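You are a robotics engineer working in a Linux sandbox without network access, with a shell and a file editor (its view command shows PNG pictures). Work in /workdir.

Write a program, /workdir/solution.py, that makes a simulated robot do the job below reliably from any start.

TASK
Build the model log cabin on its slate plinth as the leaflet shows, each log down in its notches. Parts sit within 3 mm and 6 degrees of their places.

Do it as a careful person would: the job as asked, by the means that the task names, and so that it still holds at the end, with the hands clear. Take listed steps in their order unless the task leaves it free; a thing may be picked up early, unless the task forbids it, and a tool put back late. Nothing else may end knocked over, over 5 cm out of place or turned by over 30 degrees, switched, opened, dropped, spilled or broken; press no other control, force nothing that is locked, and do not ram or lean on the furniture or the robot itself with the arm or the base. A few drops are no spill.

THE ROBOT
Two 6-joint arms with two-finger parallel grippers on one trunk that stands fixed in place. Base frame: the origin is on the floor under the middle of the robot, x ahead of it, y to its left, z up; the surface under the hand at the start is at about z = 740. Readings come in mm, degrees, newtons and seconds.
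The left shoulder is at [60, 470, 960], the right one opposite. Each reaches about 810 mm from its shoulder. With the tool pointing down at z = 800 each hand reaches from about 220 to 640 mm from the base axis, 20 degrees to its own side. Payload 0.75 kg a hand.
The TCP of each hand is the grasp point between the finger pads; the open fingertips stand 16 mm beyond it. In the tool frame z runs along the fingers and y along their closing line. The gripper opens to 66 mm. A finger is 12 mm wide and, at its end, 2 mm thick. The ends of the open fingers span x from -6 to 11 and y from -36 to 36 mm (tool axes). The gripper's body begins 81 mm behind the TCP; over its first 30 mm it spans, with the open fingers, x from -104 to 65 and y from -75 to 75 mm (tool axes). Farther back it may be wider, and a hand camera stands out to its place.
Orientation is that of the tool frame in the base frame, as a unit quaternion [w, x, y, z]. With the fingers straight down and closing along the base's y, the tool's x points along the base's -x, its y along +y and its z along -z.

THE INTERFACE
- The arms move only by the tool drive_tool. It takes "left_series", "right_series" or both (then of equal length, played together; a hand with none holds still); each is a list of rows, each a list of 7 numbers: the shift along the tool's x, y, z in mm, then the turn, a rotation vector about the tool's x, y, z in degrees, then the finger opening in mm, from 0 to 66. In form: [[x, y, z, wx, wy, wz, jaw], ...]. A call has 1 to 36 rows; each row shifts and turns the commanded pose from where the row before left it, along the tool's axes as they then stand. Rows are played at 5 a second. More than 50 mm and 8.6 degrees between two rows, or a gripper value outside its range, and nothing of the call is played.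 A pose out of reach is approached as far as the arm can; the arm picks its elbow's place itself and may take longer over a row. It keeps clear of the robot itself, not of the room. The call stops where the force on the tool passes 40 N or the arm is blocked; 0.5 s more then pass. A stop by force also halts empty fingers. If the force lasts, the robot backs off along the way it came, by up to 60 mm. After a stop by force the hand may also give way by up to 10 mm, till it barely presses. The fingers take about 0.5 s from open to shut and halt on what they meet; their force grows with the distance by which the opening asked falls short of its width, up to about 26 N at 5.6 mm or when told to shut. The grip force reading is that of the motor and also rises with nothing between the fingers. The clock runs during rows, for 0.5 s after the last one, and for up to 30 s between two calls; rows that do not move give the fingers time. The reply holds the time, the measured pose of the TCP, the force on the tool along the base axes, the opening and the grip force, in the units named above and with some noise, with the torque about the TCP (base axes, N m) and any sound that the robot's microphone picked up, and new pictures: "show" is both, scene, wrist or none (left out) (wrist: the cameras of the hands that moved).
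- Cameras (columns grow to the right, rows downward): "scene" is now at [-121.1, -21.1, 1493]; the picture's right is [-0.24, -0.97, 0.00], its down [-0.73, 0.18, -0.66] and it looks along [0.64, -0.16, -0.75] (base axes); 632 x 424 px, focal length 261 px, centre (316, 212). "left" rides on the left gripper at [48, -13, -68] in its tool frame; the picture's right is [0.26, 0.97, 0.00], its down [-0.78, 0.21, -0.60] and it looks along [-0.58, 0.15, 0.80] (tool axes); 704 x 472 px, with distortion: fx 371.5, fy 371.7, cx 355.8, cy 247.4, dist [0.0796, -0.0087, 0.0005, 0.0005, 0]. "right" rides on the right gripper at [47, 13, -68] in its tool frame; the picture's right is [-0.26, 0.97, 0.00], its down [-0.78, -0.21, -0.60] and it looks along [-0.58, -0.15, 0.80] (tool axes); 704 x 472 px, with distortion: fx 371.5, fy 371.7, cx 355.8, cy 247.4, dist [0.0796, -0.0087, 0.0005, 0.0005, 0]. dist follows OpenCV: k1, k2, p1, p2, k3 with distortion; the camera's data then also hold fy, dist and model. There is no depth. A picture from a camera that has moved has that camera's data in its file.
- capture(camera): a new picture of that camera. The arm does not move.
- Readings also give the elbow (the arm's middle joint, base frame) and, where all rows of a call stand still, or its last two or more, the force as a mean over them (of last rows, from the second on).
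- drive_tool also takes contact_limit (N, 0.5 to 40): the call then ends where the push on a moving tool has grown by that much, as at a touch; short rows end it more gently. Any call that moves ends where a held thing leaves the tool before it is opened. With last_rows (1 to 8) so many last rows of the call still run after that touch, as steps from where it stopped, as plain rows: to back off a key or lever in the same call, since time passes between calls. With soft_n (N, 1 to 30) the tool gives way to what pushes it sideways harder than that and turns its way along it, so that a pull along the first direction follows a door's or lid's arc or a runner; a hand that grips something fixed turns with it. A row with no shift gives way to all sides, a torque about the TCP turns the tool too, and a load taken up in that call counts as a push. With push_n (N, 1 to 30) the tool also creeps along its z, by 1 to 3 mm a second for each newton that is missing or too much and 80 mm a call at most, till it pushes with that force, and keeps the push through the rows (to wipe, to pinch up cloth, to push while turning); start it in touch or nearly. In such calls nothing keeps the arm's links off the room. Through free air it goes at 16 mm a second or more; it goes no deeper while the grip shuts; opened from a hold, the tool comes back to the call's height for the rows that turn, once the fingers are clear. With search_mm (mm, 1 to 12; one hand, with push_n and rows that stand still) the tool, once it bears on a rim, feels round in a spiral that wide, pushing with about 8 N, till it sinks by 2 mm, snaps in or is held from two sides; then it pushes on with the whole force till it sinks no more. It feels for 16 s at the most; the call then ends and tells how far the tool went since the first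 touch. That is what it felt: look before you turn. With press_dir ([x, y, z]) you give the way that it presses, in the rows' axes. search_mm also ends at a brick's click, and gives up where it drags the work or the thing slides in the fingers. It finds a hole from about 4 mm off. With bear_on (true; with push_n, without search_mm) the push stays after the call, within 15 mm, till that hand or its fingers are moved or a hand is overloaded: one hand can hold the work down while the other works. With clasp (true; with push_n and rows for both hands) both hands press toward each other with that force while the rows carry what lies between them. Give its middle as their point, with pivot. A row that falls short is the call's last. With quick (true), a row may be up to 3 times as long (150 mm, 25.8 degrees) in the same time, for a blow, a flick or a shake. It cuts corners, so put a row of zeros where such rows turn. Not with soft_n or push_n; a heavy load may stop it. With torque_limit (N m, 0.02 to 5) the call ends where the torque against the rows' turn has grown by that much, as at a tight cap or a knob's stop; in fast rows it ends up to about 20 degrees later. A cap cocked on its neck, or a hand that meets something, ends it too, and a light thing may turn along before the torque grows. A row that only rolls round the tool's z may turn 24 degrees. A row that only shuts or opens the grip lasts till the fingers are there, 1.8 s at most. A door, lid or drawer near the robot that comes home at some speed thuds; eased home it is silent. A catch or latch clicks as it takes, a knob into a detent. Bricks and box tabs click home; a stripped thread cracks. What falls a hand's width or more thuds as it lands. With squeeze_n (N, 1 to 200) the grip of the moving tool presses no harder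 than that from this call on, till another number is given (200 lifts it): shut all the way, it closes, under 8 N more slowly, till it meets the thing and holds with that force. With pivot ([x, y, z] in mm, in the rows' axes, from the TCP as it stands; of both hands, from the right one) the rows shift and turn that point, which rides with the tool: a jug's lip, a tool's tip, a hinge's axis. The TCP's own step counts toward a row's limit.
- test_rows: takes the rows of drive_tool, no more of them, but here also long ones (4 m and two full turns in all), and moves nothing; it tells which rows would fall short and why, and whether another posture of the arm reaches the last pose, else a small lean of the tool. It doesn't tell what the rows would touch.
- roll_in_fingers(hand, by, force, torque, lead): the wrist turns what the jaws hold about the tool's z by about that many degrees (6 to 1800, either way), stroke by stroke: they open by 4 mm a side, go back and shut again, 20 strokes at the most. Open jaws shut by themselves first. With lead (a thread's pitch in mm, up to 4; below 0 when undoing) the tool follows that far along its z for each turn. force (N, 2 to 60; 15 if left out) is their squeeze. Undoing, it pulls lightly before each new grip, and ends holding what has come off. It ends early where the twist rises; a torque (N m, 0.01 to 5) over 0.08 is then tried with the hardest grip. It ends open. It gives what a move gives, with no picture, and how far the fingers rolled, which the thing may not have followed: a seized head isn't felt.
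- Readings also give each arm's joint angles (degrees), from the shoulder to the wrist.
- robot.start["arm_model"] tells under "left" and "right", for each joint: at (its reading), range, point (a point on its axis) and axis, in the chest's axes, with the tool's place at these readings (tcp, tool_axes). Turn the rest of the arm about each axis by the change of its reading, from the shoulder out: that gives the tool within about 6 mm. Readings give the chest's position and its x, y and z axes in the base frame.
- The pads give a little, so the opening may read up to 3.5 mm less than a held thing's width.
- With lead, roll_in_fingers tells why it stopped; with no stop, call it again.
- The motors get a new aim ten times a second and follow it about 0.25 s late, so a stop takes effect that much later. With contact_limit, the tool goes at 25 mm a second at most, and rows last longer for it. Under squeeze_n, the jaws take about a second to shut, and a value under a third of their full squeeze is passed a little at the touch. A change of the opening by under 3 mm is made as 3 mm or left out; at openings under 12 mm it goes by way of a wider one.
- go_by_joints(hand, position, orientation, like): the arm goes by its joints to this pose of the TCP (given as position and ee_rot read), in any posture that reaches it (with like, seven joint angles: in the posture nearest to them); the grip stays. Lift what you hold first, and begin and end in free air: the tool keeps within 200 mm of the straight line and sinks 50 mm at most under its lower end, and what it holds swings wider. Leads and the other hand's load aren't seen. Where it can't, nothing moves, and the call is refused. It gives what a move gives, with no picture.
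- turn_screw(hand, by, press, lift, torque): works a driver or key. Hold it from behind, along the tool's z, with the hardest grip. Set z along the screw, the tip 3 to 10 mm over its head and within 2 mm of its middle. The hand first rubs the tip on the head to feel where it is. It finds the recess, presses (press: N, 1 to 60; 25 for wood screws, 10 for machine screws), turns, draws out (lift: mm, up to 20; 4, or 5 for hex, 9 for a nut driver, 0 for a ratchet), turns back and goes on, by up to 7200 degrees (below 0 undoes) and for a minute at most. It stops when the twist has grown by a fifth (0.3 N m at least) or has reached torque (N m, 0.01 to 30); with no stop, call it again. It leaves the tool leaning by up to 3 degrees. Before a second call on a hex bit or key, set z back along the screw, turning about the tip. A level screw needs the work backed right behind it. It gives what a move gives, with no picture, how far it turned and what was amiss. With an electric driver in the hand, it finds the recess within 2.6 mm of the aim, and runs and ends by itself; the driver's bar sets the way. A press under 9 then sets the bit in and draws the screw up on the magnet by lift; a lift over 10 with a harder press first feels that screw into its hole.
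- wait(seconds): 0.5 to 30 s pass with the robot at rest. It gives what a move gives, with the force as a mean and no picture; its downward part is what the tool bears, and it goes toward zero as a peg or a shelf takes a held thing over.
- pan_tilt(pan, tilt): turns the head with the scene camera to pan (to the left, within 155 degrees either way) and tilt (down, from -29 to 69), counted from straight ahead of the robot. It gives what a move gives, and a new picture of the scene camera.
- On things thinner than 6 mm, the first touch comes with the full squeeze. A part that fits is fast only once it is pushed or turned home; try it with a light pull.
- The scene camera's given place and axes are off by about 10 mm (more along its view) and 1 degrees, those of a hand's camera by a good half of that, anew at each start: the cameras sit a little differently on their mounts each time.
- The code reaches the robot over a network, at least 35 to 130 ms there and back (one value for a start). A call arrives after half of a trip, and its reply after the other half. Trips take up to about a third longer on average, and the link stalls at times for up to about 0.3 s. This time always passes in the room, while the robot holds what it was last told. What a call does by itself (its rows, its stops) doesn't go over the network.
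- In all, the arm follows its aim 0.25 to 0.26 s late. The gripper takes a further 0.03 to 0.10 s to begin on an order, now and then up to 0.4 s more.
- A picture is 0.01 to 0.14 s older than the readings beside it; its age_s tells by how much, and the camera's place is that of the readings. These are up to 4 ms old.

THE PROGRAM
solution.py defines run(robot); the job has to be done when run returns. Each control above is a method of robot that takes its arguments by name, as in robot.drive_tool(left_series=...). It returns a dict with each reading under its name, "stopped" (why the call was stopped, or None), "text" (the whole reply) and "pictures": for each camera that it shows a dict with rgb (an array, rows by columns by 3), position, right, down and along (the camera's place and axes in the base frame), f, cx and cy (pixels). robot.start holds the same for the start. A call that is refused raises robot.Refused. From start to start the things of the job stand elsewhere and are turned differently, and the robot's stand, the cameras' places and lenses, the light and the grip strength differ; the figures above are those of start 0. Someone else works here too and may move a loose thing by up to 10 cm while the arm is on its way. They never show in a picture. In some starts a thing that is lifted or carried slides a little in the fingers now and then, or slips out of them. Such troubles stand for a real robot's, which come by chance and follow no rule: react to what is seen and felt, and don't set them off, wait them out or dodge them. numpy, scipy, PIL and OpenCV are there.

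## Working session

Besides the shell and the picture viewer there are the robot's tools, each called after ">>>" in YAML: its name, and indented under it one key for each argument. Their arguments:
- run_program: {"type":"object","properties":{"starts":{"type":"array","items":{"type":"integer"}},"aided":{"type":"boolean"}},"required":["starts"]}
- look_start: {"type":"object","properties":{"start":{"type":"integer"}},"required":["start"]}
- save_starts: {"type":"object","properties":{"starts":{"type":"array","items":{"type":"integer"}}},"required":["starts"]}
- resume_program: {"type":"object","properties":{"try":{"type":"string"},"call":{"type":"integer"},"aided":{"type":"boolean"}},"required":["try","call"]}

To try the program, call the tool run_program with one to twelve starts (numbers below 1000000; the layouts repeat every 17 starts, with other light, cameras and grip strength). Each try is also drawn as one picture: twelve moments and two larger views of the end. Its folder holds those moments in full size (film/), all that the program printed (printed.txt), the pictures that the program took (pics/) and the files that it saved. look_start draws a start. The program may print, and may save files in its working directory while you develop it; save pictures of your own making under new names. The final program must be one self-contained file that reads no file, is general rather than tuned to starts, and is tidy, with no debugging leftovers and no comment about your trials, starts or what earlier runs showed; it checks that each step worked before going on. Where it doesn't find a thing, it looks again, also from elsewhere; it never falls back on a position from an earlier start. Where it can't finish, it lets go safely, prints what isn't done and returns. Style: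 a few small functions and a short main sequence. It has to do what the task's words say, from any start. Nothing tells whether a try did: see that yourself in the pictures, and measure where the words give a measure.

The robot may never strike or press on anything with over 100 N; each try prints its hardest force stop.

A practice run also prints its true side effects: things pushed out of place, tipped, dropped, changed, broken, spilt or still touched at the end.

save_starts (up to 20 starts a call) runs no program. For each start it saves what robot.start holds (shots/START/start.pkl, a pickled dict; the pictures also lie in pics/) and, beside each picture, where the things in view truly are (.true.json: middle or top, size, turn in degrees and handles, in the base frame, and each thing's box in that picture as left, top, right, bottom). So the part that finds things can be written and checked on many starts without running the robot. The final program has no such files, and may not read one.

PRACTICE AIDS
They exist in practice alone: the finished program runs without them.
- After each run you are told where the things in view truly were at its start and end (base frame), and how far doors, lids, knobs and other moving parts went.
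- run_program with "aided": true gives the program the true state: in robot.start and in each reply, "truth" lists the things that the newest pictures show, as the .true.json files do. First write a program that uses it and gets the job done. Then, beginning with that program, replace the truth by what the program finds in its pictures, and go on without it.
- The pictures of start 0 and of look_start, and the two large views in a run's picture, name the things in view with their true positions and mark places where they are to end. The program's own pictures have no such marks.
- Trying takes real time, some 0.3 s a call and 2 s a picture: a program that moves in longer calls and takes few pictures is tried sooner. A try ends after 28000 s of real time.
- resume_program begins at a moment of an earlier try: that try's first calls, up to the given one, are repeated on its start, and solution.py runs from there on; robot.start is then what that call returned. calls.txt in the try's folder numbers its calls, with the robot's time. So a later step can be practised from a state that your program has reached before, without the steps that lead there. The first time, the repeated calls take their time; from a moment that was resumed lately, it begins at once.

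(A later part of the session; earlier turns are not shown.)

```bash
cd /workdir/src; cat h_skills.py i_main.py x_rec.py build.py ed.py
```

```text
# ---------------------------------------------------------------- handling the parts

SLIDING = np.array([1, 0, 1, 0, 1, 0])  # the ways in which a part can shift and turn between the fingers
PEG = 8  # a part that goes deeper than this into its seat fits it closely
TOUCH = 2.3  # how far the aim runs ahead of a part that touches lightly


def steer(arm, goal, way, stride, within=np.inf, point=PAD, press=9):
    """Creeps along the way, in steps that shrink to the stride, till a point of the tool is at the goal and that nearly
    in line, or till the aim has run press mm ahead. Returns how far the tool stays short."""
    (ahead, off), owed = arm.to_go(goal, way, point), 0
    for _ in range(20):
        if owed > press or ahead < .25 * stride + .3 and norm(off[:3]) < within:
            break
        step, before = np.clip(ahead, 0, max(stride, .35 * ahead)), ahead
        arm.creep(step * way, off, point)
        ahead, off = arm.to_go(goal, way, point)
        owed, within = max(owed + step + ahead - before, 0), within + .2 * (step < 1)
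        P('    creep %.1f -> %.1f owed %.1f' % (step, ahead, owed), off) ##
    return ahead


def withdraw(arm, way, distance, slowly=10):
    """Moves away in a straight line, slowly for the first mm."""
    start = arm.pose
    arm.take_up_slack(way)
    steer(arm, pose(slowly * way) @ start, way, 3)
    if steer(arm, pose(distance * way) @ start, way, distance / 2, press=20) > 20:
        raise Failed(f'the {arm.name} hand does not come free')


def sink(arm, target):
    """Lowers the load to the target with a light touch. A peg that catches on the rim feels round in a spiral till it
    goes in, and then keeps to that line; other parts would drag the cabin along, and stop."""
    entry, point, goal = arm.load.kind.entry, arm.hold[:3, 3], target @ inv(arm.hold)
    arm.take_up_slack(-Z)
    steer(arm, raised(goal, entry + 7), -Z, 3, 1.2, point)
    ahead, owed, caught, aside, inside = arm.to_go(goal, -Z, point)[0], 0, 0, 0 * X, entry < PEG
    while ahead > -2 and caught < (2 if entry < PEG else 40) and (owed < TOUCH or ahead > entry / 4):
        if owed > TOUCH:
            caught += 1
            aside = aside if inside else rot(140 * caught ** .5 * Z) @ X * .35 * (caught - 1) ** .5
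        step, before = np.clip(TOUCH + .5 - owed, .1, 1.4), ahead
        arm.creep(-step * Z, arm.to_go(pose(aside) @ goal, -Z, point)[1], point)
        ahead, off = arm.to_go(goal, -Z, point)
        owed = max(owed + step + ahead - before, 0)
        if ahead < entry - 4 and not inside:
            aside, inside = -off[:3], True
        P('    sink %.1f -> %.1f owed %.1f caught %d' % (step, ahead, owed, caught), off, aside[:2], Rec.last[arm.name + '_wrist_force']) ##
    P('  SUNK %.1f caught %d' % (ahead, caught), off) ##


def slid(hold, slide):
    return nudge(pose(PAD), slide * SLIDING) @ pose(-PAD) @ hold


def grasp(arm, part, grip, tool, T):
    """Goes in along the fingers to the part, which is at T, shuts them, and checks that they hold it."""
    goal, width = T @ tool, part.kind.widths[grip]
    arm.take_up_slack(goal[:3, 2])
    steer(arm, back(goal, 20), goal[:3, 2], 8, 1.5)
    if steer(arm, goal, goal[:3, 2], 3, press=5) < 4:
        arm.set_jaw(0)
    P('  gap', arm.gap, width) ##
    if not -4.5 < arm.gap - width < 3:
        let_go(arm, max(arm.gap, width + 8), 60)
        raise Failed(f'the fingers missed the {part.kind.name}')
    usual, holds = inv(part.kind.tools[0, grip]), inv(arm.pose) @ T @ part.kind.alike
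    hold = holds[apart(part.kind, holds, usual).argmin()]
    arm.load, arm.grip, arm.hold = part, grip, slid(usual, offset(hold @ inv(usual) @ pose(PAD), pose(PAD)))


def let_go(arm, jaw, distance):
    arm.load = None
    arm.set_jaw(jaw)
    withdraw(arm, -arm.pose[:3, 2], distance)


def refit_load(part, tool, views, things, spread, tries):
    """Fits a held part to the views, also trying whether it has slid in the fingers; returns the share found."""
    hold, fits = inv(tool) @ part.T, []
    while len(fits) < tries and (len(fits) < 4 or max(share for share, _ in fits) < SEEN):
        part.T = tool @ slid(hold, RANDOM.normal(0, [6, 0, 3, 0, 10, 0]) * bool(fits))
        share = fit(views, things, {part: doubt(spread, tool[:3, :3])}, [(14, 8), (6, 4), (3, 2), (1.2,)], [part])[part]
        fits.append((share - .04 * bool(fits), part.T))
    share, part.T = max(fits, key=lambda f: f[0])
    P('  hold %.2f %.2f' % (fits[0][0], share), offset(inv(tool) @ part.T, hold), 'call', Rec.n) ##
    if share < .25:
        raise Failed(f'the {part.kind.name} does not show in the hand')


def pick(bench, parts, seat):
    """Picks one of these parts up; returns the arm that holds it."""
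    for _ in range(4):
        part, arm, grip, arm.jaw, tool = plan_pick(bench, parts, seat)
        bench.travel(arm, arm.solve(back(part.T @ tool, 60)))
        before = part.T
        share = try_sides(part, [bench.snap(arm)], bench.things, 8)
        P('  seen %.2f' % share, offset(part.T, before), 'call', Rec.n) ##
        if share < SEEN - .1:
            break
        if apart(part.kind, part.T @ part.kind.alike, before).min() < 6:
            grasp(arm, part, grip, tool, part.T)
            withdraw(arm, Z, 50, part.kind.entry + 4)
            return arm
        bench.travel(arm, arm.home)
    raise Failed(f'the {part.kind.name} is not where it was')


def hand_over(bench, giver, worth):
    """Passes the part to the other hand; returns that arm."""
    taker, part = bench.other(giver), giver.load
    posture, grip, tool = plan_pass(bench, giver, worth)
    bench.travel(giver, posture)
    taker.jaw = part.kind.widths[grip] + 20
    bench.travel(taker, taker.solve(back(part.T @ tool, 90)))
    taker.move([taker.solve(back(part.T @ tool, 55))])
    seen = Thing(part.kind, part.T)
    refit_load(seen, giver.pose, [bench.snap(taker)], [seen], [5, 5, 5, 2, 3, 2], 20)
    grasp(taker, part, grip, tool, seen.T)
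    let_go(giver, giver.gap + 20, 80)
    bench.travel(giver, giver.home)
    return taker


def rise(kind, T, seat):
    """How far the highest corner stands above its place."""
    return (apply(T, kind.corners) - apply(seat, kind.corners))[:, 2].max()


def bearing_seat(bench, step):
    """The step's seat as the parts that bear it now stand, with the play in the notches used to bring it home."""
    kind, seat, bearers = STEPS[step].kind, bench.seat(step), STEPS[step].bearers
    drifts = [bench.built[s].T @ inv(bench.seat(s)) for s in bearers]
    if len(drifts) < 2:
        return drifts[0] @ seat if drifts else seat
    spots = apply(seat, np.clip(apply(inv(seat), [bench.seat(s)[:3, 3] for s in bearers]), kind.low, kind.high))
    moves, levers = np.array([apply(*pair) for pair in zip(drifts, spots)]) - spots, spots - spots.mean(0)
    drift = LEVEL * np.r_[moves.mean(0), np.degrees(np.cross(levers, moves).sum(0)) / (levers ** 2).sum()]
    return nudge(seat, drift - np.clip(drift, -.4, .4))


def take_aim(bench, step, twin, side_view, tries):
    """From the carrying hand's own view and the other's from the side, finds how the part sits in the fingers, and
    where its seat and its place in the leaflet are as that arm reckons."""
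    arm = bench.other(side_view.arm)
    view, cabin = bench.snap(arm), [bench.plinth, *bench.built.values()]
    reckoned, views = view.T, {view: doubt([1.2, 1.2, 1, .25, .25, .3, .2]), side_view: doubt([5, 5, 5, 1, 1, 1, .2])}
    share = fit([side_view], bench.things, {side_view: views[side_view]}, [(14, 8), (6, 4), (3, 2)], cabin[:1])[bench.plinth]
    if share < .35:
        raise Failed('the plinth is not where it was')
    bearers = {bench.built[s]: doubt(.5 * LEVEL) for s in STEPS[step].bearers}
    fit(views, bench.things, views | bearers, [(5, 3), (3, 2), (1.2,)], cabin)
    P('  cabin %.2f' % share, view.error[:6], side_view.error[:6]) ##
    shift = reckoned @ inv(view.T)
    side_view.error[:6] = offset(shift @ side_view.T, side_view.arm.camera(side_view.q, side_view.arm.error))
    refit_load(arm.load, view.tool, views, bench.things, [5, .3, 3, 1, 4, .6], tries)
    arm.hold = inv(view.tool) @ arm.load.T
    seats = shift @ np.array([bearing_seat(bench, step), bench.seat(step)]) @ twin
    P('  aim: vs nominal', offset(arm.hold, inv(arm.load.kind.tools[0, arm.grip])), 'seat', inplinth(bench, seats[0], seats[1]), 'part', inplinth(bench, arm.load.T, seats[1]), 'rise %.1f' % rise(arm.load.kind, arm.load.T, seats[0])) ##
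    return seats


def place(bench, arm, step):
    """Sets the held part into its seat, draws the cabin straight with it if need be, and lets go once it is seen to
    be down."""
    part, kind, seat, other = arm.load, arm.load.kind, bench.seat(step), bench.other(arm)
    jaw, things = kind.widths[arm.grip] + 16, [t for t in bench.things if t is not part]
    twin = kind.alike[access(bench, arm, seat @ kind.alike @ inv(arm.hold), jaw, things).argmin()]
    bench.travel(arm, arm.solve(raised(seat @ twin, kind.entry + 36) @ inv(arm.hold)))
    sights = np.vstack([apply(t.T, t.kind.skin[0][:40]) for t in (part, bench.plinth)])
    for side_view in bench.look(sights, (230, 270, 320, 380), [s * arm.pose[:3, 1] + .4 * Z for s in (1, -1)], [other]):
        P('  watch', other.q, arm.pose[:3, :3].T @ (side_view.T[:3, 3] - part.middle)) ##
        for _ in range(2):
            sink(arm, take_aim(bench, step, twin, side_view, 20)[0])
            seat, true_place = take_aim(bench, step, twin, bench.snap(other), 1)
            if rise(kind, part.T, seat) < 1.8 + kind.entry / 4:
                if norm((part.T - true_place)[:2, 3]) > 1.5 and STEPS[step].bearers:
                    steer(arm, raised(true_place, -5) @ inv(arm.hold), Z, 1, .3, arm.hold[:3, 3])
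                    P('  STRAIGHTENED', inplinth(bench, part.T, true_place)) ##
                let_go(arm, jaw, 45)
                part.T = part.T @ inv(twin)
                return
            withdraw(arm, Z, 36, 6)
            side_view = bench.snap(other)
    raise Failed(f'the {kind.name} does not go in')


def put_down(bench, arm):
    """Lays the held part on a free spot of the table."""
    kind, n = arm.load.kind, 3000
    R = rot(RANDOM.uniform(0, 360, (n, 1)) * Z) @ RANDOM.choice(kind.rests, n) @ RANDOM.choice(kind.alike, n)[:, :3, :3]
    spots = RANDOM.uniform((270, -400, FLOORS[2]), (520, 400, FLOORS[2]), (n, 3)) + bench.plinth.T[1, 3] * Y
    tools = pose(spots - (R[:, 2] @ kind.corners.T).min(1)[:, None] * Z, R) @ inv(arm.hold)
    cost = strain(arm.solve(np.array([tools, raised(tools, 40)]))).max(0) + 6 * (1 + tools[:, 2, 2])
    k = np.argsort(cost)[:400]
    gaps = bench.gaps(arm, arm.solve(tools[k]), arm.gap + 16, True)
    tool = tools[k[np.argmin(cost[k] + crowding(gaps).sum(1) + np.maximum(30 - gaps, 0).sum(1) / 3)]]
    bench.travel(arm, arm.solve(raised(tool, 40)))
    arm.take_up_slack(-Z)
    steer(arm, tool, -Z, 8)
    steer(arm, raised(tool, -20), -Z, 3, press=5)
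    let_go(arm, arm.gap + 16, 45)


# ---------------------------------------------------------------- the job

def get_ready(bench):
    """Brings both arms home and finds how their cameras sit and tint."""
    for arm in bench.arms[::-1]:
        arm.jaw = 30.
        arm.move([arm.home])
        arm.resync()
        fit_mount(bench.snap(arm))


def inspect(bench, step, fresh=False):
    """Looks at a built part, and at its fellow in the course, from three sides; strikes off what is out of place."""
    steps = [s for s in bench.built if STEPS[s].kind is STEPS[step].kind and STEPS[s].bearers == STEPS[step].bearers]
    middle, size = np.mean([bench.built[s].middle for s in steps], 0), STEPS[step].kind.size
    views = [view for bearing in ((-150, -90, -30) if STEPS[step].kind is DOOR else (-150, -30, 90))
             for view in bench.look(middle, 130 + .6 * size, bench.plinth.T[:3, :3] @ side(bearing, 35))]
    unknowns = ({bench.built[s]: doubt(3 * FREE) for s in steps} | {bench.built[s]: doubt(LEVEL) for s in STEPS[step].bearers}
                | {view: doubt([1, 1, 1, .3, .3, .3, .2]) for view in views})
    shares = fit(views, bench.things, unknowns, [(6, 4), (3, 2), (1.2,)], [bench.plinth, *(t for t in bench.things if t in unknowns)])
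    if shares[bench.plinth] < .35:
        raise Failed('the plinth is not where it was')
    for s in steps:
        part, ideal = bench.built[s], Thing(STEPS[s].kind, bench.seat(s))
        P('INSPECT', s, part.kind.name, '%.2f %.2f' % (shares[part], shares[bench.plinth]), offset(inv(bench.plinth.T) @ part.T, STEPS[s].seat), 'off %.1f rise %.1f' % (norm(part.middle - ideal.middle), rise(part.kind, part.T, ideal.T)), 'call', Rec.n) ##
        limit = 2.8 if fresh and s == step else 7
        if shares[part] < SEEN - .15 or norm(part.middle - ideal.middle) > limit or rise(part.kind, part.T, ideal.T) > 2.8:
            del bench.built[s]


def build(bench, step):
    """Fetches the step's part, unless a hand holds it already, and sets it in its place on the parts that bear it."""
    kind, seat = STEPS[step].kind, bench.seat(step)
    P('STEP', step, kind.name, 'call', Rec.n, 'time', Rec.time, 'cpu %.0f' % time.process_time(), time.strftime('%X')) ##
    arm = next((arm for arm in bench.arms if arm.load), None) or pick(bench, clear_site(bench, kind), seat)
    part = arm.load
    direct, onward = prospects(bench, part, seat)
    while direct[arm][arm.grip] > onward[arm][arm.grip]:
        taker = bench.other(arm)
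        arm = hand_over(bench, arm, np.minimum(direct[taker], onward[taker]))
    place(bench, arm, step)
    bench.built[step] = part
    count = len(bench.built)
    inspect(bench, step, True)
    if len(bench.built) < count:
        raise Failed(f'a {kind.name} is out of place')
    for arm in bench.arms:
        if not arm.at_home:
            bench.travel(arm, arm.home)


def clear_site(bench, kind):
    """Takes away what has strayed onto the cabin; returns the parts of this kind to choose from."""
    strays = sorted((t for t in bench.loose if norm((t.middle - bench.plinth.T[:3, 3])[:2]) < 90), key=lambda t: t.middle[2])
    while strays and [t.kind for t in strays] != [kind]:
        put_down(bench, pick(bench, strays[-1:], strays.pop().T))
    parts = strays or [t for t in bench.loose if t.kind is kind]
    if not parts:
        raise Failed(f'no {kind.name} is to be seen')
    return parts


def stand_back(bench):
    """Brings both arms home from wherever they stopped, the empty hands first."""
    for arm in sorted(bench.arms, key=lambda arm: bool(arm.load)):
        with suppress(Failed, bench.robot.Refused):
            arm.set_jaw(0 if arm.load else arm.gap + 8)
        if not arm.at_home and bench.leeway(arm, arm.q).min() < 14:
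            with suppress(Failed, bench.robot.Refused):
                withdraw(arm, Z if arm.load else -arm.pose[:3, 2], 45)
        with suppress(Failed, bench.robot.Refused):
            arm.resync()
        with suppress(Failed, bench.robot.Refused):
            bench.travel(arm, arm.home)


def review(bench, strict=False):
    """Inspects every part that nothing rests on."""
    count = len(bench.built)
    for step in set(bench.built).difference(*(STEPS[s].bearers for s in bench.built)):
        if step in bench.built:
            inspect(bench, step)
    if strict and len(bench.built) < count:
        raise Failed('a part has come out of place')


def recover(bench, patient):
    """Gets back to a known state. A part that is still held stays in the hand, if patient."""
    stand_back(bench)
    loaded = [arm for arm in bench.arms if arm.load]
    if not (loaded and patient):
        for arm in loaded:
            put_down(bench, arm)
        review(bench)
        survey(bench)


def assemble(bench):
    """Builds step by step, and starts afresh from what there is after each trouble."""
    troubles = []
    while len(troubles) < TROUBLES:
        try:
            if troubles:
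                recover(bench, troubles.count(troubles[-1]) % 3 > 0)
            while len(bench.built) < len(STEPS):
                checkpoint(bench) ##
                build(bench, min(set(range(len(STEPS))) - set(bench.built)))
            return review(bench, True)
        except (Failed, bench.robot.Refused) as trouble:
            P('TROUBLE', trouble, 'call', Rec.n) ##
            troubles.append(len(bench.built))


def finish(bench):
    """Lays down what is still held, clears the hands and tells what is left to do."""
    stand_back(bench)
    for arm in bench.arms:
        if arm.load:
            with suppress(Failed, bench.robot.Refused):
                put_down(bench, arm)
            stand_back(bench)
    left = [step.kind.name for k, step in enumerate(STEPS) if k not in bench.built]
    print('Not in place: ' + ', '.join(left) if left else 'The cabin is built.')
    P('END', left, 'call', Rec.n) ##


TROUBLES = 5


def run(robot):
    robot = Rec(robot) ##
    bench = Bench(robot)
    get_ready(bench)
    survey(bench, take_bearings(bench))
    assemble(bench)
    finish(bench)


import pickle, time, os, traceback
cv2.setNumThreads(1)
np.set_printoptions(suppress=True, linewidth=200, precision=2)
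_OUT = None
def P(*a):
    global _OUT
    _OUT = _OUT or open('out.txt', 'w')
    print(*a, file=_OUT, flush=True)
class Rec:
    n = time = 0
    def __init__(s, robot):
        s.r = robot; s.start = robot.start; s.Refused = robot.Refused; s.f = open('rec.pkl', 'wb'); s.put('start', {}, s.start)
    def put(s, name, k, r):
        r = dict(r); r['pictures'] = {c: dict(p, rgb=cv2.imencode('.png', p['rgb'])[1]) for c, p in r.get('pictures', {}).items()}
        pickle.dump((name, k, r), s.f); s.f.flush()
    def __getattr__(s, name):
        def call(**k):
            r = getattr(s.r, name)(**k); Rec.n += 1; Rec.last = r; Rec.time = r.get('time', Rec.time); s.put(name, k, r); return r
        return call
NAMED = {k.name: k for k in KINDS + list(STANDS.values())}
FIXED = dict(r0=ROOM[0], r1=ROOM[1], unseen=UNSEEN)
class Pk(pickle.Pickler):
    def persistent_id(s, o):
        if isinstance(o, Kind): return o.name
        if isinstance(o, Rec): return 'robot'
        if o is ROOM: return 'room'
        if isinstance(o, list) and o and getattr(o[0], 'ndim', 0) == 3: return 'colours'
        if isinstance(o, Thing) and o in FIXED.values(): return next(k for k in FIXED if FIXED[k] is o)
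        if isinstance(o, type) and o.__name__ in ('Bench', 'Arm', 'Thing', 'View'): return o.__name__
def checkpoint(bench):
    Pk(open('bench_%d.pkl' % Rec.n, 'wb')).dump(bench)
def note(bench):
    os.makedirs('st', exist_ok=True); Pk(open('st/%d.pkl' % Rec.n, 'wb')).dump(bench)
def restore(path, robot):
    u = type('U', (pickle.Unpickler,), dict(persistent_load=lambda s, k: (NAMED | FIXED | dict(colours=[0] * 6, robot=robot, room=ROOM, Bench=Bench, Arm=Arm, Thing=Thing, View=View))[k]))
    return u(open(path, 'rb')).load()
def inplinth(bench, A, B):
    return offset(inv(bench.plinth.T) @ A, inv(bench.plinth.T) @ B)
"""build.py [final | extra files...]: concatenates the sources; lines ending in ## are dev-only."""
import sys,glob,os
os.chdir(os.path.dirname(os.path.abspath(__file__)))
s=''.join(open(f).read() for f in sorted(glob.glob('[a-w]_*.py')))
if sys.argv[1:]==['final']:
    s=''.join(l for l in s.splitlines(True) if not l.rstrip().endswith('##'))
elif sys.argv[1:2]==['resume']:
    s+=open('x_rec.py').read()+'''
def run(robot):
    Rec.n = %s
    assemble(restore('/workdir/runs/%s/bench_%s.pkl', Rec(robot)))
'''%(sys.argv[3],sys.argv[2],sys.argv[3])+''.join(open(f).read() for f in sys.argv[4:])
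else:
    s+=''.join(open(f).read() for f in ['x_rec.py']+sys.argv[1:])
compile(s,'solution.py','exec');open('../solution.py','w').write(s);print(s.count('\n'),'lines')
import os;os.chdir('/workdir/src')
def sub(f,a,b,n=1):
    s=open(f).read();assert s.count(a)>=1,(f,a);open(f,'w').write(s.replace(a,b) if n==0 else s.replace(a,b,n))
def cut(f,a,b,new):
    s=open(f).read();i=s.index(a);j=s.index(b,i) if b else len(s);open(f,'w').write(s[:i]+new+s[j:])
```

```bash
cd /workdir/runs; for d in 019_*; do echo $d; ls $d | tr '\n' ' '; echo; done; grep -v "creep\|explain\|slack\|sink\|sides\|survey" 019_start6/out.txt | cut -c1-220 | head -120
```

```text
019_start10
bench_1042.pkl bench_1142.pkl bench_1241.pkl bench_129.pkl bench_1335.pkl bench_1414.pkl bench_1517.pkl bench_1594.pkl bench_1692.pkl bench_1759.pkl bench_1853.pkl bench_206.pkl bench_274.pkl bench_347.pkl bench_432.pkl bench_505.pkl bench_579.pkl bench_62.pkl bench_675.pkl bench_765.pkl bench_848.pkl bench_972.pkl calls.txt film.png out.txt printed.txt solution.py st 
019_start13
bench_1040.pkl bench_1148.pkl bench_124.pkl bench_191.pkl bench_285.pkl bench_353.pkl bench_419.pkl bench_487.pkl bench_558.pkl bench_61.pkl bench_650.pkl bench_716.pkl bench_824.pkl bench_932.pkl calls.txt film.png out.txt printed.txt solution.py st 
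019_start3
bench_100.pkl bench_1047.pkl bench_1155.pkl bench_163.pkl bench_228.pkl bench_295.pkl bench_361.pkl bench_427.pkl bench_490.pkl bench_561.pkl bench_636.pkl bench_723.pkl bench_831.pkl bench_939.pkl calls.txt film.png out.txt printed.txt solution.py st 
019_start6
bench_1004.pkl bench_1084.pkl bench_159.pkl bench_229.pkl bench_295.pkl bench_357.pkl bench_392.pkl bench_463.pkl bench_534.pkl bench_59.pkl bench_602.pkl bench_671.pkl bench_745.pkl bench_840.pkl bench_934.pkl calls.txt film.png out.txt printed.txt solution.py st 
019_start7
bench_1020.pkl bench_1112.pkl bench_1217.pkl bench_130.pkl bench_1321.pkl bench_1393.pkl bench_1465.pkl bench_1578.pkl bench_1691.pkl bench_196.pkl bench_298.pkl bench_399.pkl bench_467.pkl bench_531.pkl bench_62.pkl bench_637.pkl bench_737.pkl bench_806.pkl bench_913.pkl calls.txt film.png out.txt printed.txt solution.py st 
019_start8
bench_1061.pkl bench_1169.pkl bench_157.pkl bench_222.pkl bench_290.pkl bench_387.pkl bench_456.pkl bench_518.pkl bench_589.pkl bench_64.pkl bench_663.pkl bench_737.pkl bench_845.pkl bench_953.pkl calls.txt film.png out.txt printed.txt solution.py st 
bearings [('right', 14), ('right', 13), ('right', 4), ('right', 3), ('left', 17), ('left', 25), ('left', 19), ('left', 27)]
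STEP 0 short log call 59 time 120.9 cpu 50 12:22:20
plan right short log [ 380.52 -345.57  758.65] cost 1.1 grip 4 jaw 36 [ 21.77  33.97 111.3   -0.96  34.69 -68.08] [ 0. -0. -1.]
  seen 0.80 [-0.15 -0.77 -0.   -0.    0.    0.1 ] call 62
  gap 18.8 19.7
  watch [-36.26  30.23  88.97 -46.35  44.62  80.17] [  29.71  240.65 -132.13]
  cabin 0.73 [ 0.6   1.34  0.15  0.37 -0.17 -0.  ] [ 0.32  0.22  1.04  0.   -0.08  0.05]
  hold 0.72 0.72 [ 0.32  0.06 -1.3  -0.01  0.82 -0.21] call 87
  aim: vs nominal [ 0.38  0.06 -0.82 -0.01  0.65 -0.21] seat [0. 0. 0. 0. 0. 0.] part [ 0.98  2.14 42.15  0.9   0.03  0.63] rise 43.1
  SUNK 3.3 caught 2 [ 0.38 -0.16  0.    0.02 -0.41  0.01]
  cabin 0.77 [-0.2   0.54  0.21  0.17 -0.04  0.11] [ 0.46  0.27  0.86 -0.02 -0.12  0.  ]
  hold 0.69 0.69 [-0.29 -0.05  0.21 -0.17 -0.04 -0.11] call 106
  aim: vs nominal [ 0.09  0.01 -0.62 -0.18  0.62 -0.32] seat [0. 0. 0. 0. 0. 0.] part [-1.22  1.06  3.14  0.48  0.09  0.21] rise 3.7
  cabin 0.74 [-0.05  0.32  0.3   0.07 -0.08  0.01] [ 0.23  0.21  0.8  -0.04 -0.12  0.05]
  hold 0.72 0.72 [ 0.07 -0.   -0.02 -0.03  0.12  0.03] call 117
  aim: vs nominal [ 0.16  0.01 -0.63 -0.21  0.74 -0.3 ] seat [0. 0. 0. 0. 0. 0.] part [-4.13  2.98 35.47  0.82  0.6   0.38] rise 36.5
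  SUNK 0.6 caught 0 [ 0.54 -0.4   0.   -0.21 -0.33 -0.2 ]
  cabin 0.76 [ 0.02  0.5   0.47  0.18 -0.    0.07] [ 0.34  0.05  1.06  0.01 -0.09  0.04]
  hold 0.70 0.70 [-0.11 -0.01  0.07 -0.04 -0.07 -0.14] call 136
  aim: vs nominal [ 0.05 -0.01 -0.57 -0.25  0.67 -0.44] seat [0. 0. 0. 0. 0. 0.] part [ 0.65  0.53  0.6   0.36 -0.33  0.4 ] rise 1.0
INSPECT 0 short log 0.75 0.79 [ 0.72  0.13 -0.06 -0.06  0.16  0.49] off 0.7 rise 0.0 call 158
STEP 1 short log call 159 time 261.1 cpu 60 12:25:18
plan right short log [ 432.6  -343.6   758.65] cost 1.1 grip 5 jaw 36 [ 19.26  39.88  99.48  -0.97  40.61 -70.71] [ 0. -0. -1.]
  seen 0.81 [-0.39 -0.71 -0.    0.    0.   -0.01] call 162
  gap 18.8 19.7
  watch [-47.61  52.65  58.84 -38.13  43.6   91.97] [-21.55 222.65 -88.25]
  cabin 0.77 [-0.01  0.2   0.14  0.11 -0.    0.03] [ 0.53  0.45  0.11 -0.08 -0.18  0.07]
  hold 0.73 0.73 [ 0.08 -0.   -0.19 -0.15 -0.07 -0.23] call 189
  aim: vs nominal [-1.   -0.   -1.51 -0.15 -0.36 -0.23] seat [0. 0. 0. 0. 0. 0.] part [ 0.27  2.99 39.75  0.21  0.03  0.39] rise 40.0
  SUNK 0.2 caught 0 [ 0.15 -0.34  0.   -0.15  0.08  0.03]
  cabin 0.76 [ 0.15  0.05 -0.08 -0.01  0.13  0.16] [ 0.35  0.48  0.07 -0.09 -0.21  0.09]
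  hold 0.64 0.64 [-0.09 -0.01 -0.26 -0.03 -0.02 -0.16] call 211
  aim: vs nominal [-1.1  -0.01 -1.76 -0.18 -0.38 -0.39] seat [0. 0. 0. 0. 0. 0.] part [ 0.05  0.03  0.18  0.04 -0.06  0.25] rise 0.2
INSPECT 0 short log 0.73 0.79 [ 0.65  0.16  0.22 -0.04  0.18  0.54] off 0.7 rise 0.3 call 228
INSPECT 1 short log 0.76 0.79 [ 0.05 -0.32 -0.04 -0.04  0.12  0.1 ] off 0.3 rise 0.0 call 228
STEP 2 long log call 229 time 349.9 cpu 66 12:27:02
plan left long log [376.04 273.76 760.98] cost 5.1 grip 1 jaw 36 [-45.04  47.26  90.35  24.38  62.4   31.19] [ 0.04  0.47 -0.88]
  seen 0.79 [ 0.07  0.41 -2.33  2.18  0.42 -0.08] call 232
  gap 18.8 19.7
  watch [ 83.77  19.15 112.22 -51.2   55.36  88.09] [ 95.29 196.87 -69.75]
  cabin 0.77 [ 0.8  -0.57 -0.33 -0.06 -0.02  0.01] [-0.34  0.27  0.55  0.2   0.09 -0.08]
  hold 0.68 0.68 [ 0.06  0.   -0.78  0.24 -0.12 -0.01] call 257
  aim: vs nominal [ 0.08  0.   -1.33  0.24  0.03 -0.01] seat [0.04 0.   0.   0.   0.   0.  ] part [ 4.    1.34 30.81  0.22 -1.2   0.08] rise 32.5
  SUNK 0.8 caught 0 [-1.14  1.78  0.    0.3   0.3  -0.34]
  cabin 0.77 [ 0.57 -0.18 -0.02 -0.03 -0.1  -0.14] [ 0.07  1.78  1.38  0.03  0.27 -0.28]
  hold 0.76 0.76 [ 0.23  0.03  0.13  0.04  0.03 -0.04] call 274
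  aim: vs nominal [ 0.31  0.03 -1.2   0.29  0.06 -0.05] seat [ 0.   -0.04 -0.    0.    0.    0.  ] part [-1.43 -1.08  1.06 -0.41  0.29  0.24] rise 1.5
  STRAIGHTENED [-0.5  -0.23  0.7  -0.23 -0.29 -0.15]
INSPECT 2 long log 0.77 0.78 [-0.36 -0.3   0.08  0.13 -0.11 -0.02] off 0.5 rise 0.3 call 294
STEP 3 long log call 295 time 443.4 cpu 75 12:29:07
plan left long log [392.98 149.45 758.65] cost 12.1 grip 44 jaw 36 [-41.89  54.21  70.83   0.46  54.26 -40.39] [-0. -0. -1.]
  seen 0.79 [-1.29  1.46 -0.    0.   -0.   -0.15] call 298
  gap 18.8 19.7
pass cost 15.1 grip 4 [ -39.8    47.68  115.3  -128.2    82.53   47.53] [ 57.79  46.27  99.95 140.54  58.17 -40.89] [304.47  75.36 892.7 ]
  hold 0.44 0.45 [ -2.3    0.44 -19.05  -0.5   14.47  -0.37] call 323
  gap 14.4 19.7
TROUBLE the fingers missed the long log call 351
STEP 3 long log call 357 time 525.4 cpu 81 12:31:12
pass cost 14.7 grip 7 [ -38.7    46.41  104.42 -109.25   66.25  -65.16] [ 47.92  50.13  97.47 132.87  64.55  58.91] [317.1   53.14 870.81]
  hold 0.49 0.52 [ -4.28  -0.6  -19.23   0.12   9.69   0.36] call 361
  gap 14.4 19.7
TROUBLE the fingers missed the long log call 386
STEP 3 long log call 392 time 577.2 cpu 82 12:32:32
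pass cost 14.9 grip 4 [ -31.6    50.66   96.44 -120.01   70.63   48.34] [ 43.44  57.58  79.62 120.25  64.95 -41.03] [419.28  67.47 900.25]
  hold 0.50 0.51 [-0.51  0.39  7.54 -0.31 -8.87 -0.23] call 396
  gap 18.8 19.7
  watch [-74.3   49.05  65.02  41.14  42.08 -72.11] [-62.8  195.51 -82.85]
  cabin 0.74 [ 0.28  0.14  0.29  0.1  -0.01 -0.  ] [-0.44 -0.75 -0.28 -0.   -0.12  0.15]
  hold 0.64 0.64 [-1.66  0.02  0.91 -0.06 -0.31 -0.39] call 423
  aim: vs nominal [-1.25  0.02  1.63 -0.06 -0.24 -0.39] seat [0. 0. 0. 0. 0. 0.] part [-3.2   1.37 35.92  0.63  0.31 -0.02] rise 36.5
  SUNK 0.3 caught 0 [ 0.23  0.34  0.   -0.15  0.05  0.18]
  cabin 0.77 [ 0.26  0.72  0.41 -0.05 -0.   -0.03] [-0.62 -0.67 -0.13 -0.01 -0.14  0.11]
  hold 0.73 0.73 [ 0.11 -0.02 -0.15  0.01  0.18 -0.06] call 444
  aim: vs nominal [-1.14  0.01  1.49 -0.06 -0.05 -0.45] seat [0. 0. 0. 0. 0. 0.] part [-0.14  0.23  0.47 -0.06  0.18 -0.15] rise 0.7
INSPECT 2 long log 0.76 0.81 [-0.4  -0.45  0.08 -0.04 -0.15  0.02] off 0.6 rise 0.3 call 462
INSPECT 3 long log 0.79 0.81 [-0.32  0.06  0.23 -0.02 -0.26  0.01] off 0.4 rise 0.6 call 462
STEP 4 short log call 463 time 672.0 cpu 85 12:34:45
plan right short log [ 484.83 -341.89  758.65] cost 1.1 grip 5 jaw 36 [ 17.28  46.44  86.32  -0.97  47.2  -72.51] [ 0.  0. -1.]
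  seen 0.81 [-0.92 -0.86 -0.   -0.    0.    0.19] call 466
  gap 18.8 19.7
  watch [-36.45  28.88  89.2  -45.67  45.5   78.89] [  32.96  242.28 -121.98]
  cabin 0.73 [-0.14  0.27  0.19  0.14 -0.09 -0.02] [ 0.34 -0.12  1.    0.18 -0.14 -0.12]
  hold 0.72 0.72 [-0.03 -0.   -0.54 -0.03  0.67 -0.12] call 491
  aim: vs nominal [-0.43 -0.   -0.55 -0.03  0.66 -0.12] seat [0. 0. 0. 0. 0. 0.] part [-1.92  2.69 40.93  0.87  0.35  0.68] rise 41.9
  SUNK 0.5 caught 0 [ 0.17 -0.39  0.   -0.22 -0.25 -0.03]
  cabin 0.79 [ 0.34  0.59 -0.14  0.17 -0.08  0.07] [ 0.26 -0.33  0.9   0.17 -0.14 -0.11]
  hold 0.72 0.72 [ 0.15  0.07 -0.23 -0.02  0.18 -0.05] call 511
  aim: vs nominal [-0.28  0.06 -0.78 -0.05  0.84 -0.17] seat [ 0.   -0.02 -0.    0.    0.    0.  ] part [ 0.78 -0.06  0.41  0.45 -0.25  0.16] rise 0.9
INSPECT 4 short log 0.77 0.80 [ 0.85 -0.57 -0.02 -0.25  0.18  0.33] off 1.0 rise 0.3 call 533
STEP 5 short log call 534 time 765.0 cpu 91 12:36:48
plan right short log [ 536.55 -339.95  758.65] cost 1.1 grip 4 jaw 36 [ 15.74  53.94  71.28  -0.97  54.75 -74.26] [-0. -0. -1.]
  seen 0.82 [-0.42 -0.83 -0.    0.   -0.   -0.13] call 537
  gap 18.8 19.7
  watch [-47.11  52.61  57.03 -37.2   45.54  90.9 ] [-24.57 225.17 -77.37]
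  cabin 0.78 [ 0.36 -0.27  0.05  0.08 -0.02  0.03] [ 0.02  0.42  0.27 -0.11 -0.19  0.05]
  hold 0.71 0.71 [-0.11 -0.1  -0.23 -0.31 -0.08 -0.33] call 563
  aim: vs nominal [ 0.19 -0.1  -0.34 -0.31 -0.08 -0.33] seat [0. 0. 0. 0. 0. 0.] part [-1.46 -1.02 39.05  0.02 -0.25  0.64] rise 39.1
  SUNK 0.2 caught 0 [ 0.23 -0.1   0.   -0.45 -0.18 -0.22]
  cabin 0.78 [ 0.04  0.16 -0.04  0.04 -0.01  0.09] [ 0.12  0.34  0.36 -0.1  -0.22 -0.01]
  hold 0.72 0.72 [-0.15 -0.04  0.25 -0.34 -0.41 -0.13] call 584
  aim: vs nominal [ 0.04 -0.14 -0.09 -0.65 -0.5  -0.47] seat [ 0.01 -0.08 -0.    0.    0.    0.  ] part [ 0.39  0.45 -0.18 -0.19 -0.73  0.41] rise 0.2
INSPECT 4 short log 0.78 0.80 [ 0.96 -0.38  0.23 -0.09 -0.15  0.48] off 1.1 rise 0.4 call 601
INSPECT 5 short log 0.79 0.80 [ 0.37  0.04 -0.18 -0.15 -0.09  0.44] off 0.4 rise 0.0 call 601
STEP 6 long log call 602 time 850.6 cpu 95 12:38:39
plan left long log [578.   314.4  756.47] cost 5.4 grip 1 jaw 36 [  -7.68   58.21   67.97  -33.14   50.03 -108.74] [ 0.07 -0.44 -0.89]
  seen 0.79 [-1.54 -0.54 -0.9  -0.96  0.81  0.92] call 605
  gap 18.8 19.7
  watch [ 91.31  18.84 103.9  -45.32  65.64 115.53] [  57.96  243.92 -101.09]
  cabin 0.74 [ 0.92 -0.46 -0.28 -0.05 -0.09  0.07] [ 0.38 -0.5   1.69  0.14  0.31 -0.01]
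  hold 0.71 0.71 [ 1.46  0.14 -1.3   0.45 -0.81  0.17] call 632
  aim: vs nominal [ 0.98  0.14 -0.65  0.45 -0.95  0.17] seat [0. 0. 0. 0. 0. 0.] part [-0.22  1.98 38.48 -0.22 -1.1  -0.34] rise 40.1
  SUNK 1.5 caught 2 [-0.66 -0.01  0.   -0.24  0.29 -0.31]
  cabin 0.75 [ 0.55 -0.35 -0.62 -0.03 -0.08  0.01] [ 0.4  -0.53  1.17  0.14  0.2  -0.01]
  hold 0.72 0.72 [ 0.63 -0.12 -0.25  0.29  0.08  0.03] call 650
  aim: vs nominal [ 1.61  0.03 -0.91  0.75 -0.87  0.2 ] seat [0. 0. 0. 0. 0. 0.] part [-0.2  -0.33  1.74 -0.53 -0.21  0.37] rise 2.1
INSPECT 6 long log 0.75 0.78 [ 0.28  0.1   0.11 -0.11 -0.13  0.23] off 0.3 rise 0.3 call 670
STEP 7 long log call 671 time 942.6 cpu 101 12:40:32
plan left long log [428.29 269.52 758.65] cost 12.1 grip 85 jaw 36 [-34.39  45.82  87.72   0.51  45.76  56.92] [ 0. -0. -1.]
  seen 0.79 [-0.24  0.95  0.    0.    0.   -0.16] call 674
  gap 0.0 19.7
```

```bash
cd /workdir/runs; grep -v "creep\|explain\|slack\|sink\|sides\|survey" 019_start6/out.txt | cut -c1-200 | sed -n '118,260p' | grep -v "cabin\|watch"
```

```text
plan left long log [428.29 269.52 758.65] cost 12.1 grip 85 jaw 36 [-34.39  45.82  87.72   0.51  45.76  56.92] [ 0. -0. -1.]
  seen 0.79 [-0.24  0.95  0.    0.    0.   -0.16] call 674
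  gap 0.0 19.7
TROUBLE the fingers missed the long log call 696
INSPECT 6 long log 0.75 0.79 [ 0.38  0.1   0.04  0.03 -0.13  0.22] off 0.4 rise 0.2 call 709
STEP 7 long log call 745 time 1083.5 cpu 131 12:43:14
plan left long log [372.09 280.38 758.65] cost 12.1 grip 44 jaw 36 [-37.12  39.56 100.36   0.6   39.01  44.72] [-0. -0. -1.]
  seen 0.77 [ 0.84  0.77  0.    0.   -0.   -0.16] call 748
  gap 18.8 19.7
pass cost 15.3 grip 7 [-76.52  49.06  93.08 122.13  59.5   83.58] [ 32.73  62.02  63.59  77.07 102.56   0.7 ] [339.52 -23.91 901.98]
  hold 0.56 0.56 [-0.63  1.02  2.24 -1.05 -2.27 -0.17] call 772
  gap 18.8 19.7
  hold 0.71 0.71 [-3.93 -0.09  0.63  0.23  1.72 -0.55] call 802
  aim: vs nominal [-4.74 -0.09  0.43  0.23  1.68 -0.55] seat [ 0.57  0.04 -0.    0.    0.    0.  ] part [ 2.64 -0.02 40.21 -0.32  1.81  0.41] rise 42.8
  SUNK 0.8 caught 0 [-2.08 -1.14  0.   -0.34  0.45 -0.11]
  hold 0.73 0.73 [ 0.23 -0.05  0.01  0.31 -0.3  -0.27] call 820
  aim: vs nominal [-4.51 -0.14  0.44  0.55  1.38 -0.81] seat [ 0.72  0.05 -0.   -0.    0.   -0.06] part [ 1.77 -2.17  0.45 -0.93 -0.62  0.3 ] rise 1.5
  STRAIGHTENED [ 0.48  0.28 -0.05 -0.25 -0.29  0.17]
INSPECT 6 long log 0.78 0.79 [ 0.96 -0.81  0.45  0.39 -0.04  0.4 ] off 1.3 rise 0.6 call 839
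INSPECT 7 long log 0.78 0.79 [ 0.65 -0.12  0.06 -0.48 -0.18 -0.02] off 0.7 rise 0.4 call 839
STEP 8 short log call 840 time 1231.1 cpu 137 12:46:29
plan right short log [ 275.36 -349.01  758.65] cost 1.3 grip 4 jaw 36 [ 30.1   23.45 132.53  -1.64  23.6  -59.13] [-0. -0. -1.]
  seen 0.82 [ 0.3  -1.6   3.09 -1.29  0.42  0.02] call 843
  gap 18.8 19.7
  hold 0.74 0.74 [-1.04 -0.    1.64  0.   -0.91 -0.43] call 865
  aim: vs nominal [-0.66 -0.    1.24  0.01 -0.71 -0.43] seat [ 0.67  0.05 -0.    0.    0.    0.  ] part [-2.72  2.07 34.65 -0.59  0.62  0.63] rise 35.4
  SUNK 6.3 caught 2 [ 0.32  0.15  0.   -0.3  -0.29 -0.11]
  hold 0.68 0.68 [-0.05 -0.06  0.08  0.22  0.05 -0.13] call 881
  aim: vs nominal [-0.71 -0.06  1.32  0.23 -0.66 -0.56] seat [ 0.58 -0.02 -0.    0.    0.    0.  ] part [ 0.45  0.37  6.88  0.43 -0.02  0.28] rise 7.4
  hold 0.73 0.73 [ 0.11  0.   -0.04  0.04 -0.11  0.02] call 891
  aim: vs nominal [-0.6  -0.06  1.28  0.27 -0.77 -0.54] seat [0.79 0.06 0.   0.   0.   0.  ] part [ 1.42  1.19 42.73  0.82  0.15  0.17] rise 43.7
  SUNK 0.1 caught 0 [ 0.1   0.4   0.    0.06 -0.11  0.17]
  hold 0.69 0.69 [-0.07  0.01 -0.06  0.05  0.36 -0.04] call 913
  aim: vs nominal [-0.67 -0.05  1.22  0.31 -0.4  -0.58] seat [ 0.72 -0.   -0.    0.    0.    0.  ] part [ 0.33  0.31  0.53  0.6   0.09 -0.04] rise 1.2
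INSPECT 8 short log 0.79 0.78 [ 0.22 -0.41 -0.12 -0.09  0.57 -0.05] off 0.5 rise 0.1 call 933
STEP 9 short log call 934 time 1339.8 cpu 143 12:48:35
plan right short log [ 328.14 -347.11  759.09] cost 6.8 grip 35 jaw 36 [ 24.1   28.06 122.98  -1.44  28.53 114.72] [-0.  0. -1.]
  seen 0.81 [ -0.57   0.54  -0.44  -4.8  134.91   0.09] call 937
plan right short log [ 327.56 -346.57  758.65] cost 1.1 grip 5 jaw 36 [ 25.44  28.38 122.5   -1.46  28.68 -64.09] [-0.  0. -1.]
  seen 0.81 [-0.05 -2.14  2.08 -1.18  0.21 -0.27] call 941
  gap 18.8 19.7
  hold 0.72 0.72 [-1.63 -0.06  1.72 -0.04 -1.23 -0.38] call 964
  aim: vs nominal [-0.71 -0.06  2.48 -0.04 -0.82 -0.38] seat [ 0.64 -0.41 -0.    0.    0.    0.  ] part [-3.75  1.32 35.03 -0.89  0.02  0.9 ] rise 36.0
  SUNK 0.0 caught 0 [-0.6   0.52  0.    0.22  0.33  0.31]
  hold 0.76 0.76 [ 0.1  -0.04 -0.5   0.1   0.75 -0.23] call 985
  aim: vs nominal [-0.61 -0.11  1.97  0.06 -0.07 -0.61] seat [ 0.73 -0.67 -0.   -0.    0.   -0.05] part [-0.05 -0.96 -0.1   0.38  0.33 -0.09] rise 0.4
INSPECT 8 short log 0.77 0.79 [ 0.57 -0.3   0.09  0.22  0.07 -0.32] off 0.7 rise 0.3 call 1003
INSPECT 9 short log 0.80 0.79 [ 0.11 -1.27 -0.13  0.14  0.23 -0.13] off 1.3 rise 0.1 call 1003
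STEP 10 long log call 1004 time 1429.0 cpu 148 12:50:22
plan left long log [479.61 265.42 758.65] cost 5.6 grip 9 jaw 36 [-14.37  48.71  88.13 -42.84  45.42 108.53] [-0.04 -0.5  -0.87]
  seen 0.70 [ 0.41  0.9   0.   -0.   -0.   -0.36] call 1007
  gap 18.8 19.7
  hold 0.69 0.69 [-1.47  0.15  0.86  0.26  0.15 -0.18] call 1034
  aim: vs nominal [-1.44  0.15  0.35  0.26  0.05 -0.18] seat [ 0.29 -0.36 -0.    0.   -0.    0.04] part [ 2.5   5.05 32.71  0.62 -1.06 -0.45] rise 34.3
  SUNK 6.2 caught 2 [ 0.36 -0.92  0.   -0.02 -0.12 -0.09]
  hold 0.69 0.69 [ 0.01  0.01 -0.14  0.1   0.01 -0.14] call 1047
  aim: vs nominal [-1.43  0.15  0.21  0.36  0.06 -0.32] seat [ 0.34 -0.21 -0.    0.    0.    0.  ] part [ 1.38 -0.02  6.15  0.29 -0.11  0.1 ] rise 6.4
  hold 0.63 0.63 [ 0.19  0.16  0.45 -0.02  0.19 -0.27] call 1058
  aim: vs nominal [-1.25  0.32  0.66  0.34  0.25 -0.59] seat [ 0.31 -0.25 -0.    0.    0.    0.  ] part [ 0.46 -0.68 44.5   0.17  0.11  0.41] rise 44.7
  SUNK 33.6 caught 2 [ 0.48 -0.65  0.    0.38  0.24  0.21]
  hold 0.71 0.71 [-0.07 -0.12 -0.39  0.12 -0.09  0.03] call 1068
  aim: vs nominal [-1.31  0.19  0.26  0.46  0.15 -0.56] seat [ 0.42 -0.27 -0.    0.    0.    0.  ] part [ 1.08  0.67 32.12  0.02  0.32 -0.22] rise 32.6
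TROUBLE the long log does not go in call 1078
STEP 10 long log call 1084 time 1510.9 cpu 154 12:52:19
  hold 0.70 0.70 [ 1.63 -0.06  3.65  0.25 -0.5  -0.06] call 1088
  aim: vs nominal [ 0.32  0.13  3.92  0.71 -0.34 -0.61] seat [ 0.44 -0.35 -0.    0.    0.    0.  ] part [ 2.69  2.16 34.03  0.23 -0.3  -0.14] rise 34.5
  SUNK 5.6 caught 2 [ 0.01 -0.23  0.   -0.05 -0.05 -0.19]
  hold 0.66 0.66 [-0.67 -0.07  0.3   0.32  0.21 -0.09] call 1103
  aim: vs nominal [-0.35  0.06  4.22  1.03 -0.14 -0.7 ] seat [ 0.47 -0.21 -0.    0.    0.    0.  ] part [-0.18 -0.16  5.16  0.42 -0.3   0.08] rise 5.7
  hold 0.71 0.71 [ 0.38 -0.02 -0.34  0.07 -0.07 -0.16] call 1114
  aim: vs nominal [ 0.04  0.04  3.88  1.1  -0.2  -0.86] seat [ 0.38 -0.28 -0.    0.    0.    0.  ] part [ 0.31 -0.46 39.83  0.8  -0.69  0.25] rise 40.9
  SUNK 22.4 caught 2 [ 0.03  0.03  0.    0.12 -0.04 -0.06]
  hold 0.70 0.70 [-0.45 -0.01  0.37  0.15  0.03 -0.21] call 1127
  aim: vs nominal [-0.41  0.03  4.25  1.25 -0.17 -1.07] seat [ 0.47 -0.28 -0.    0.    0.    0.  ] part [-0.37 -0.27 22.41  0.42  0.06  0.17] rise 22.6
TROUBLE the long log does not go in call 1139
END ['long log', 'long log', 'door', 'gable', 'gable', 'long log', 'roof', 'chimney', 'flagpole'] call 1171
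```

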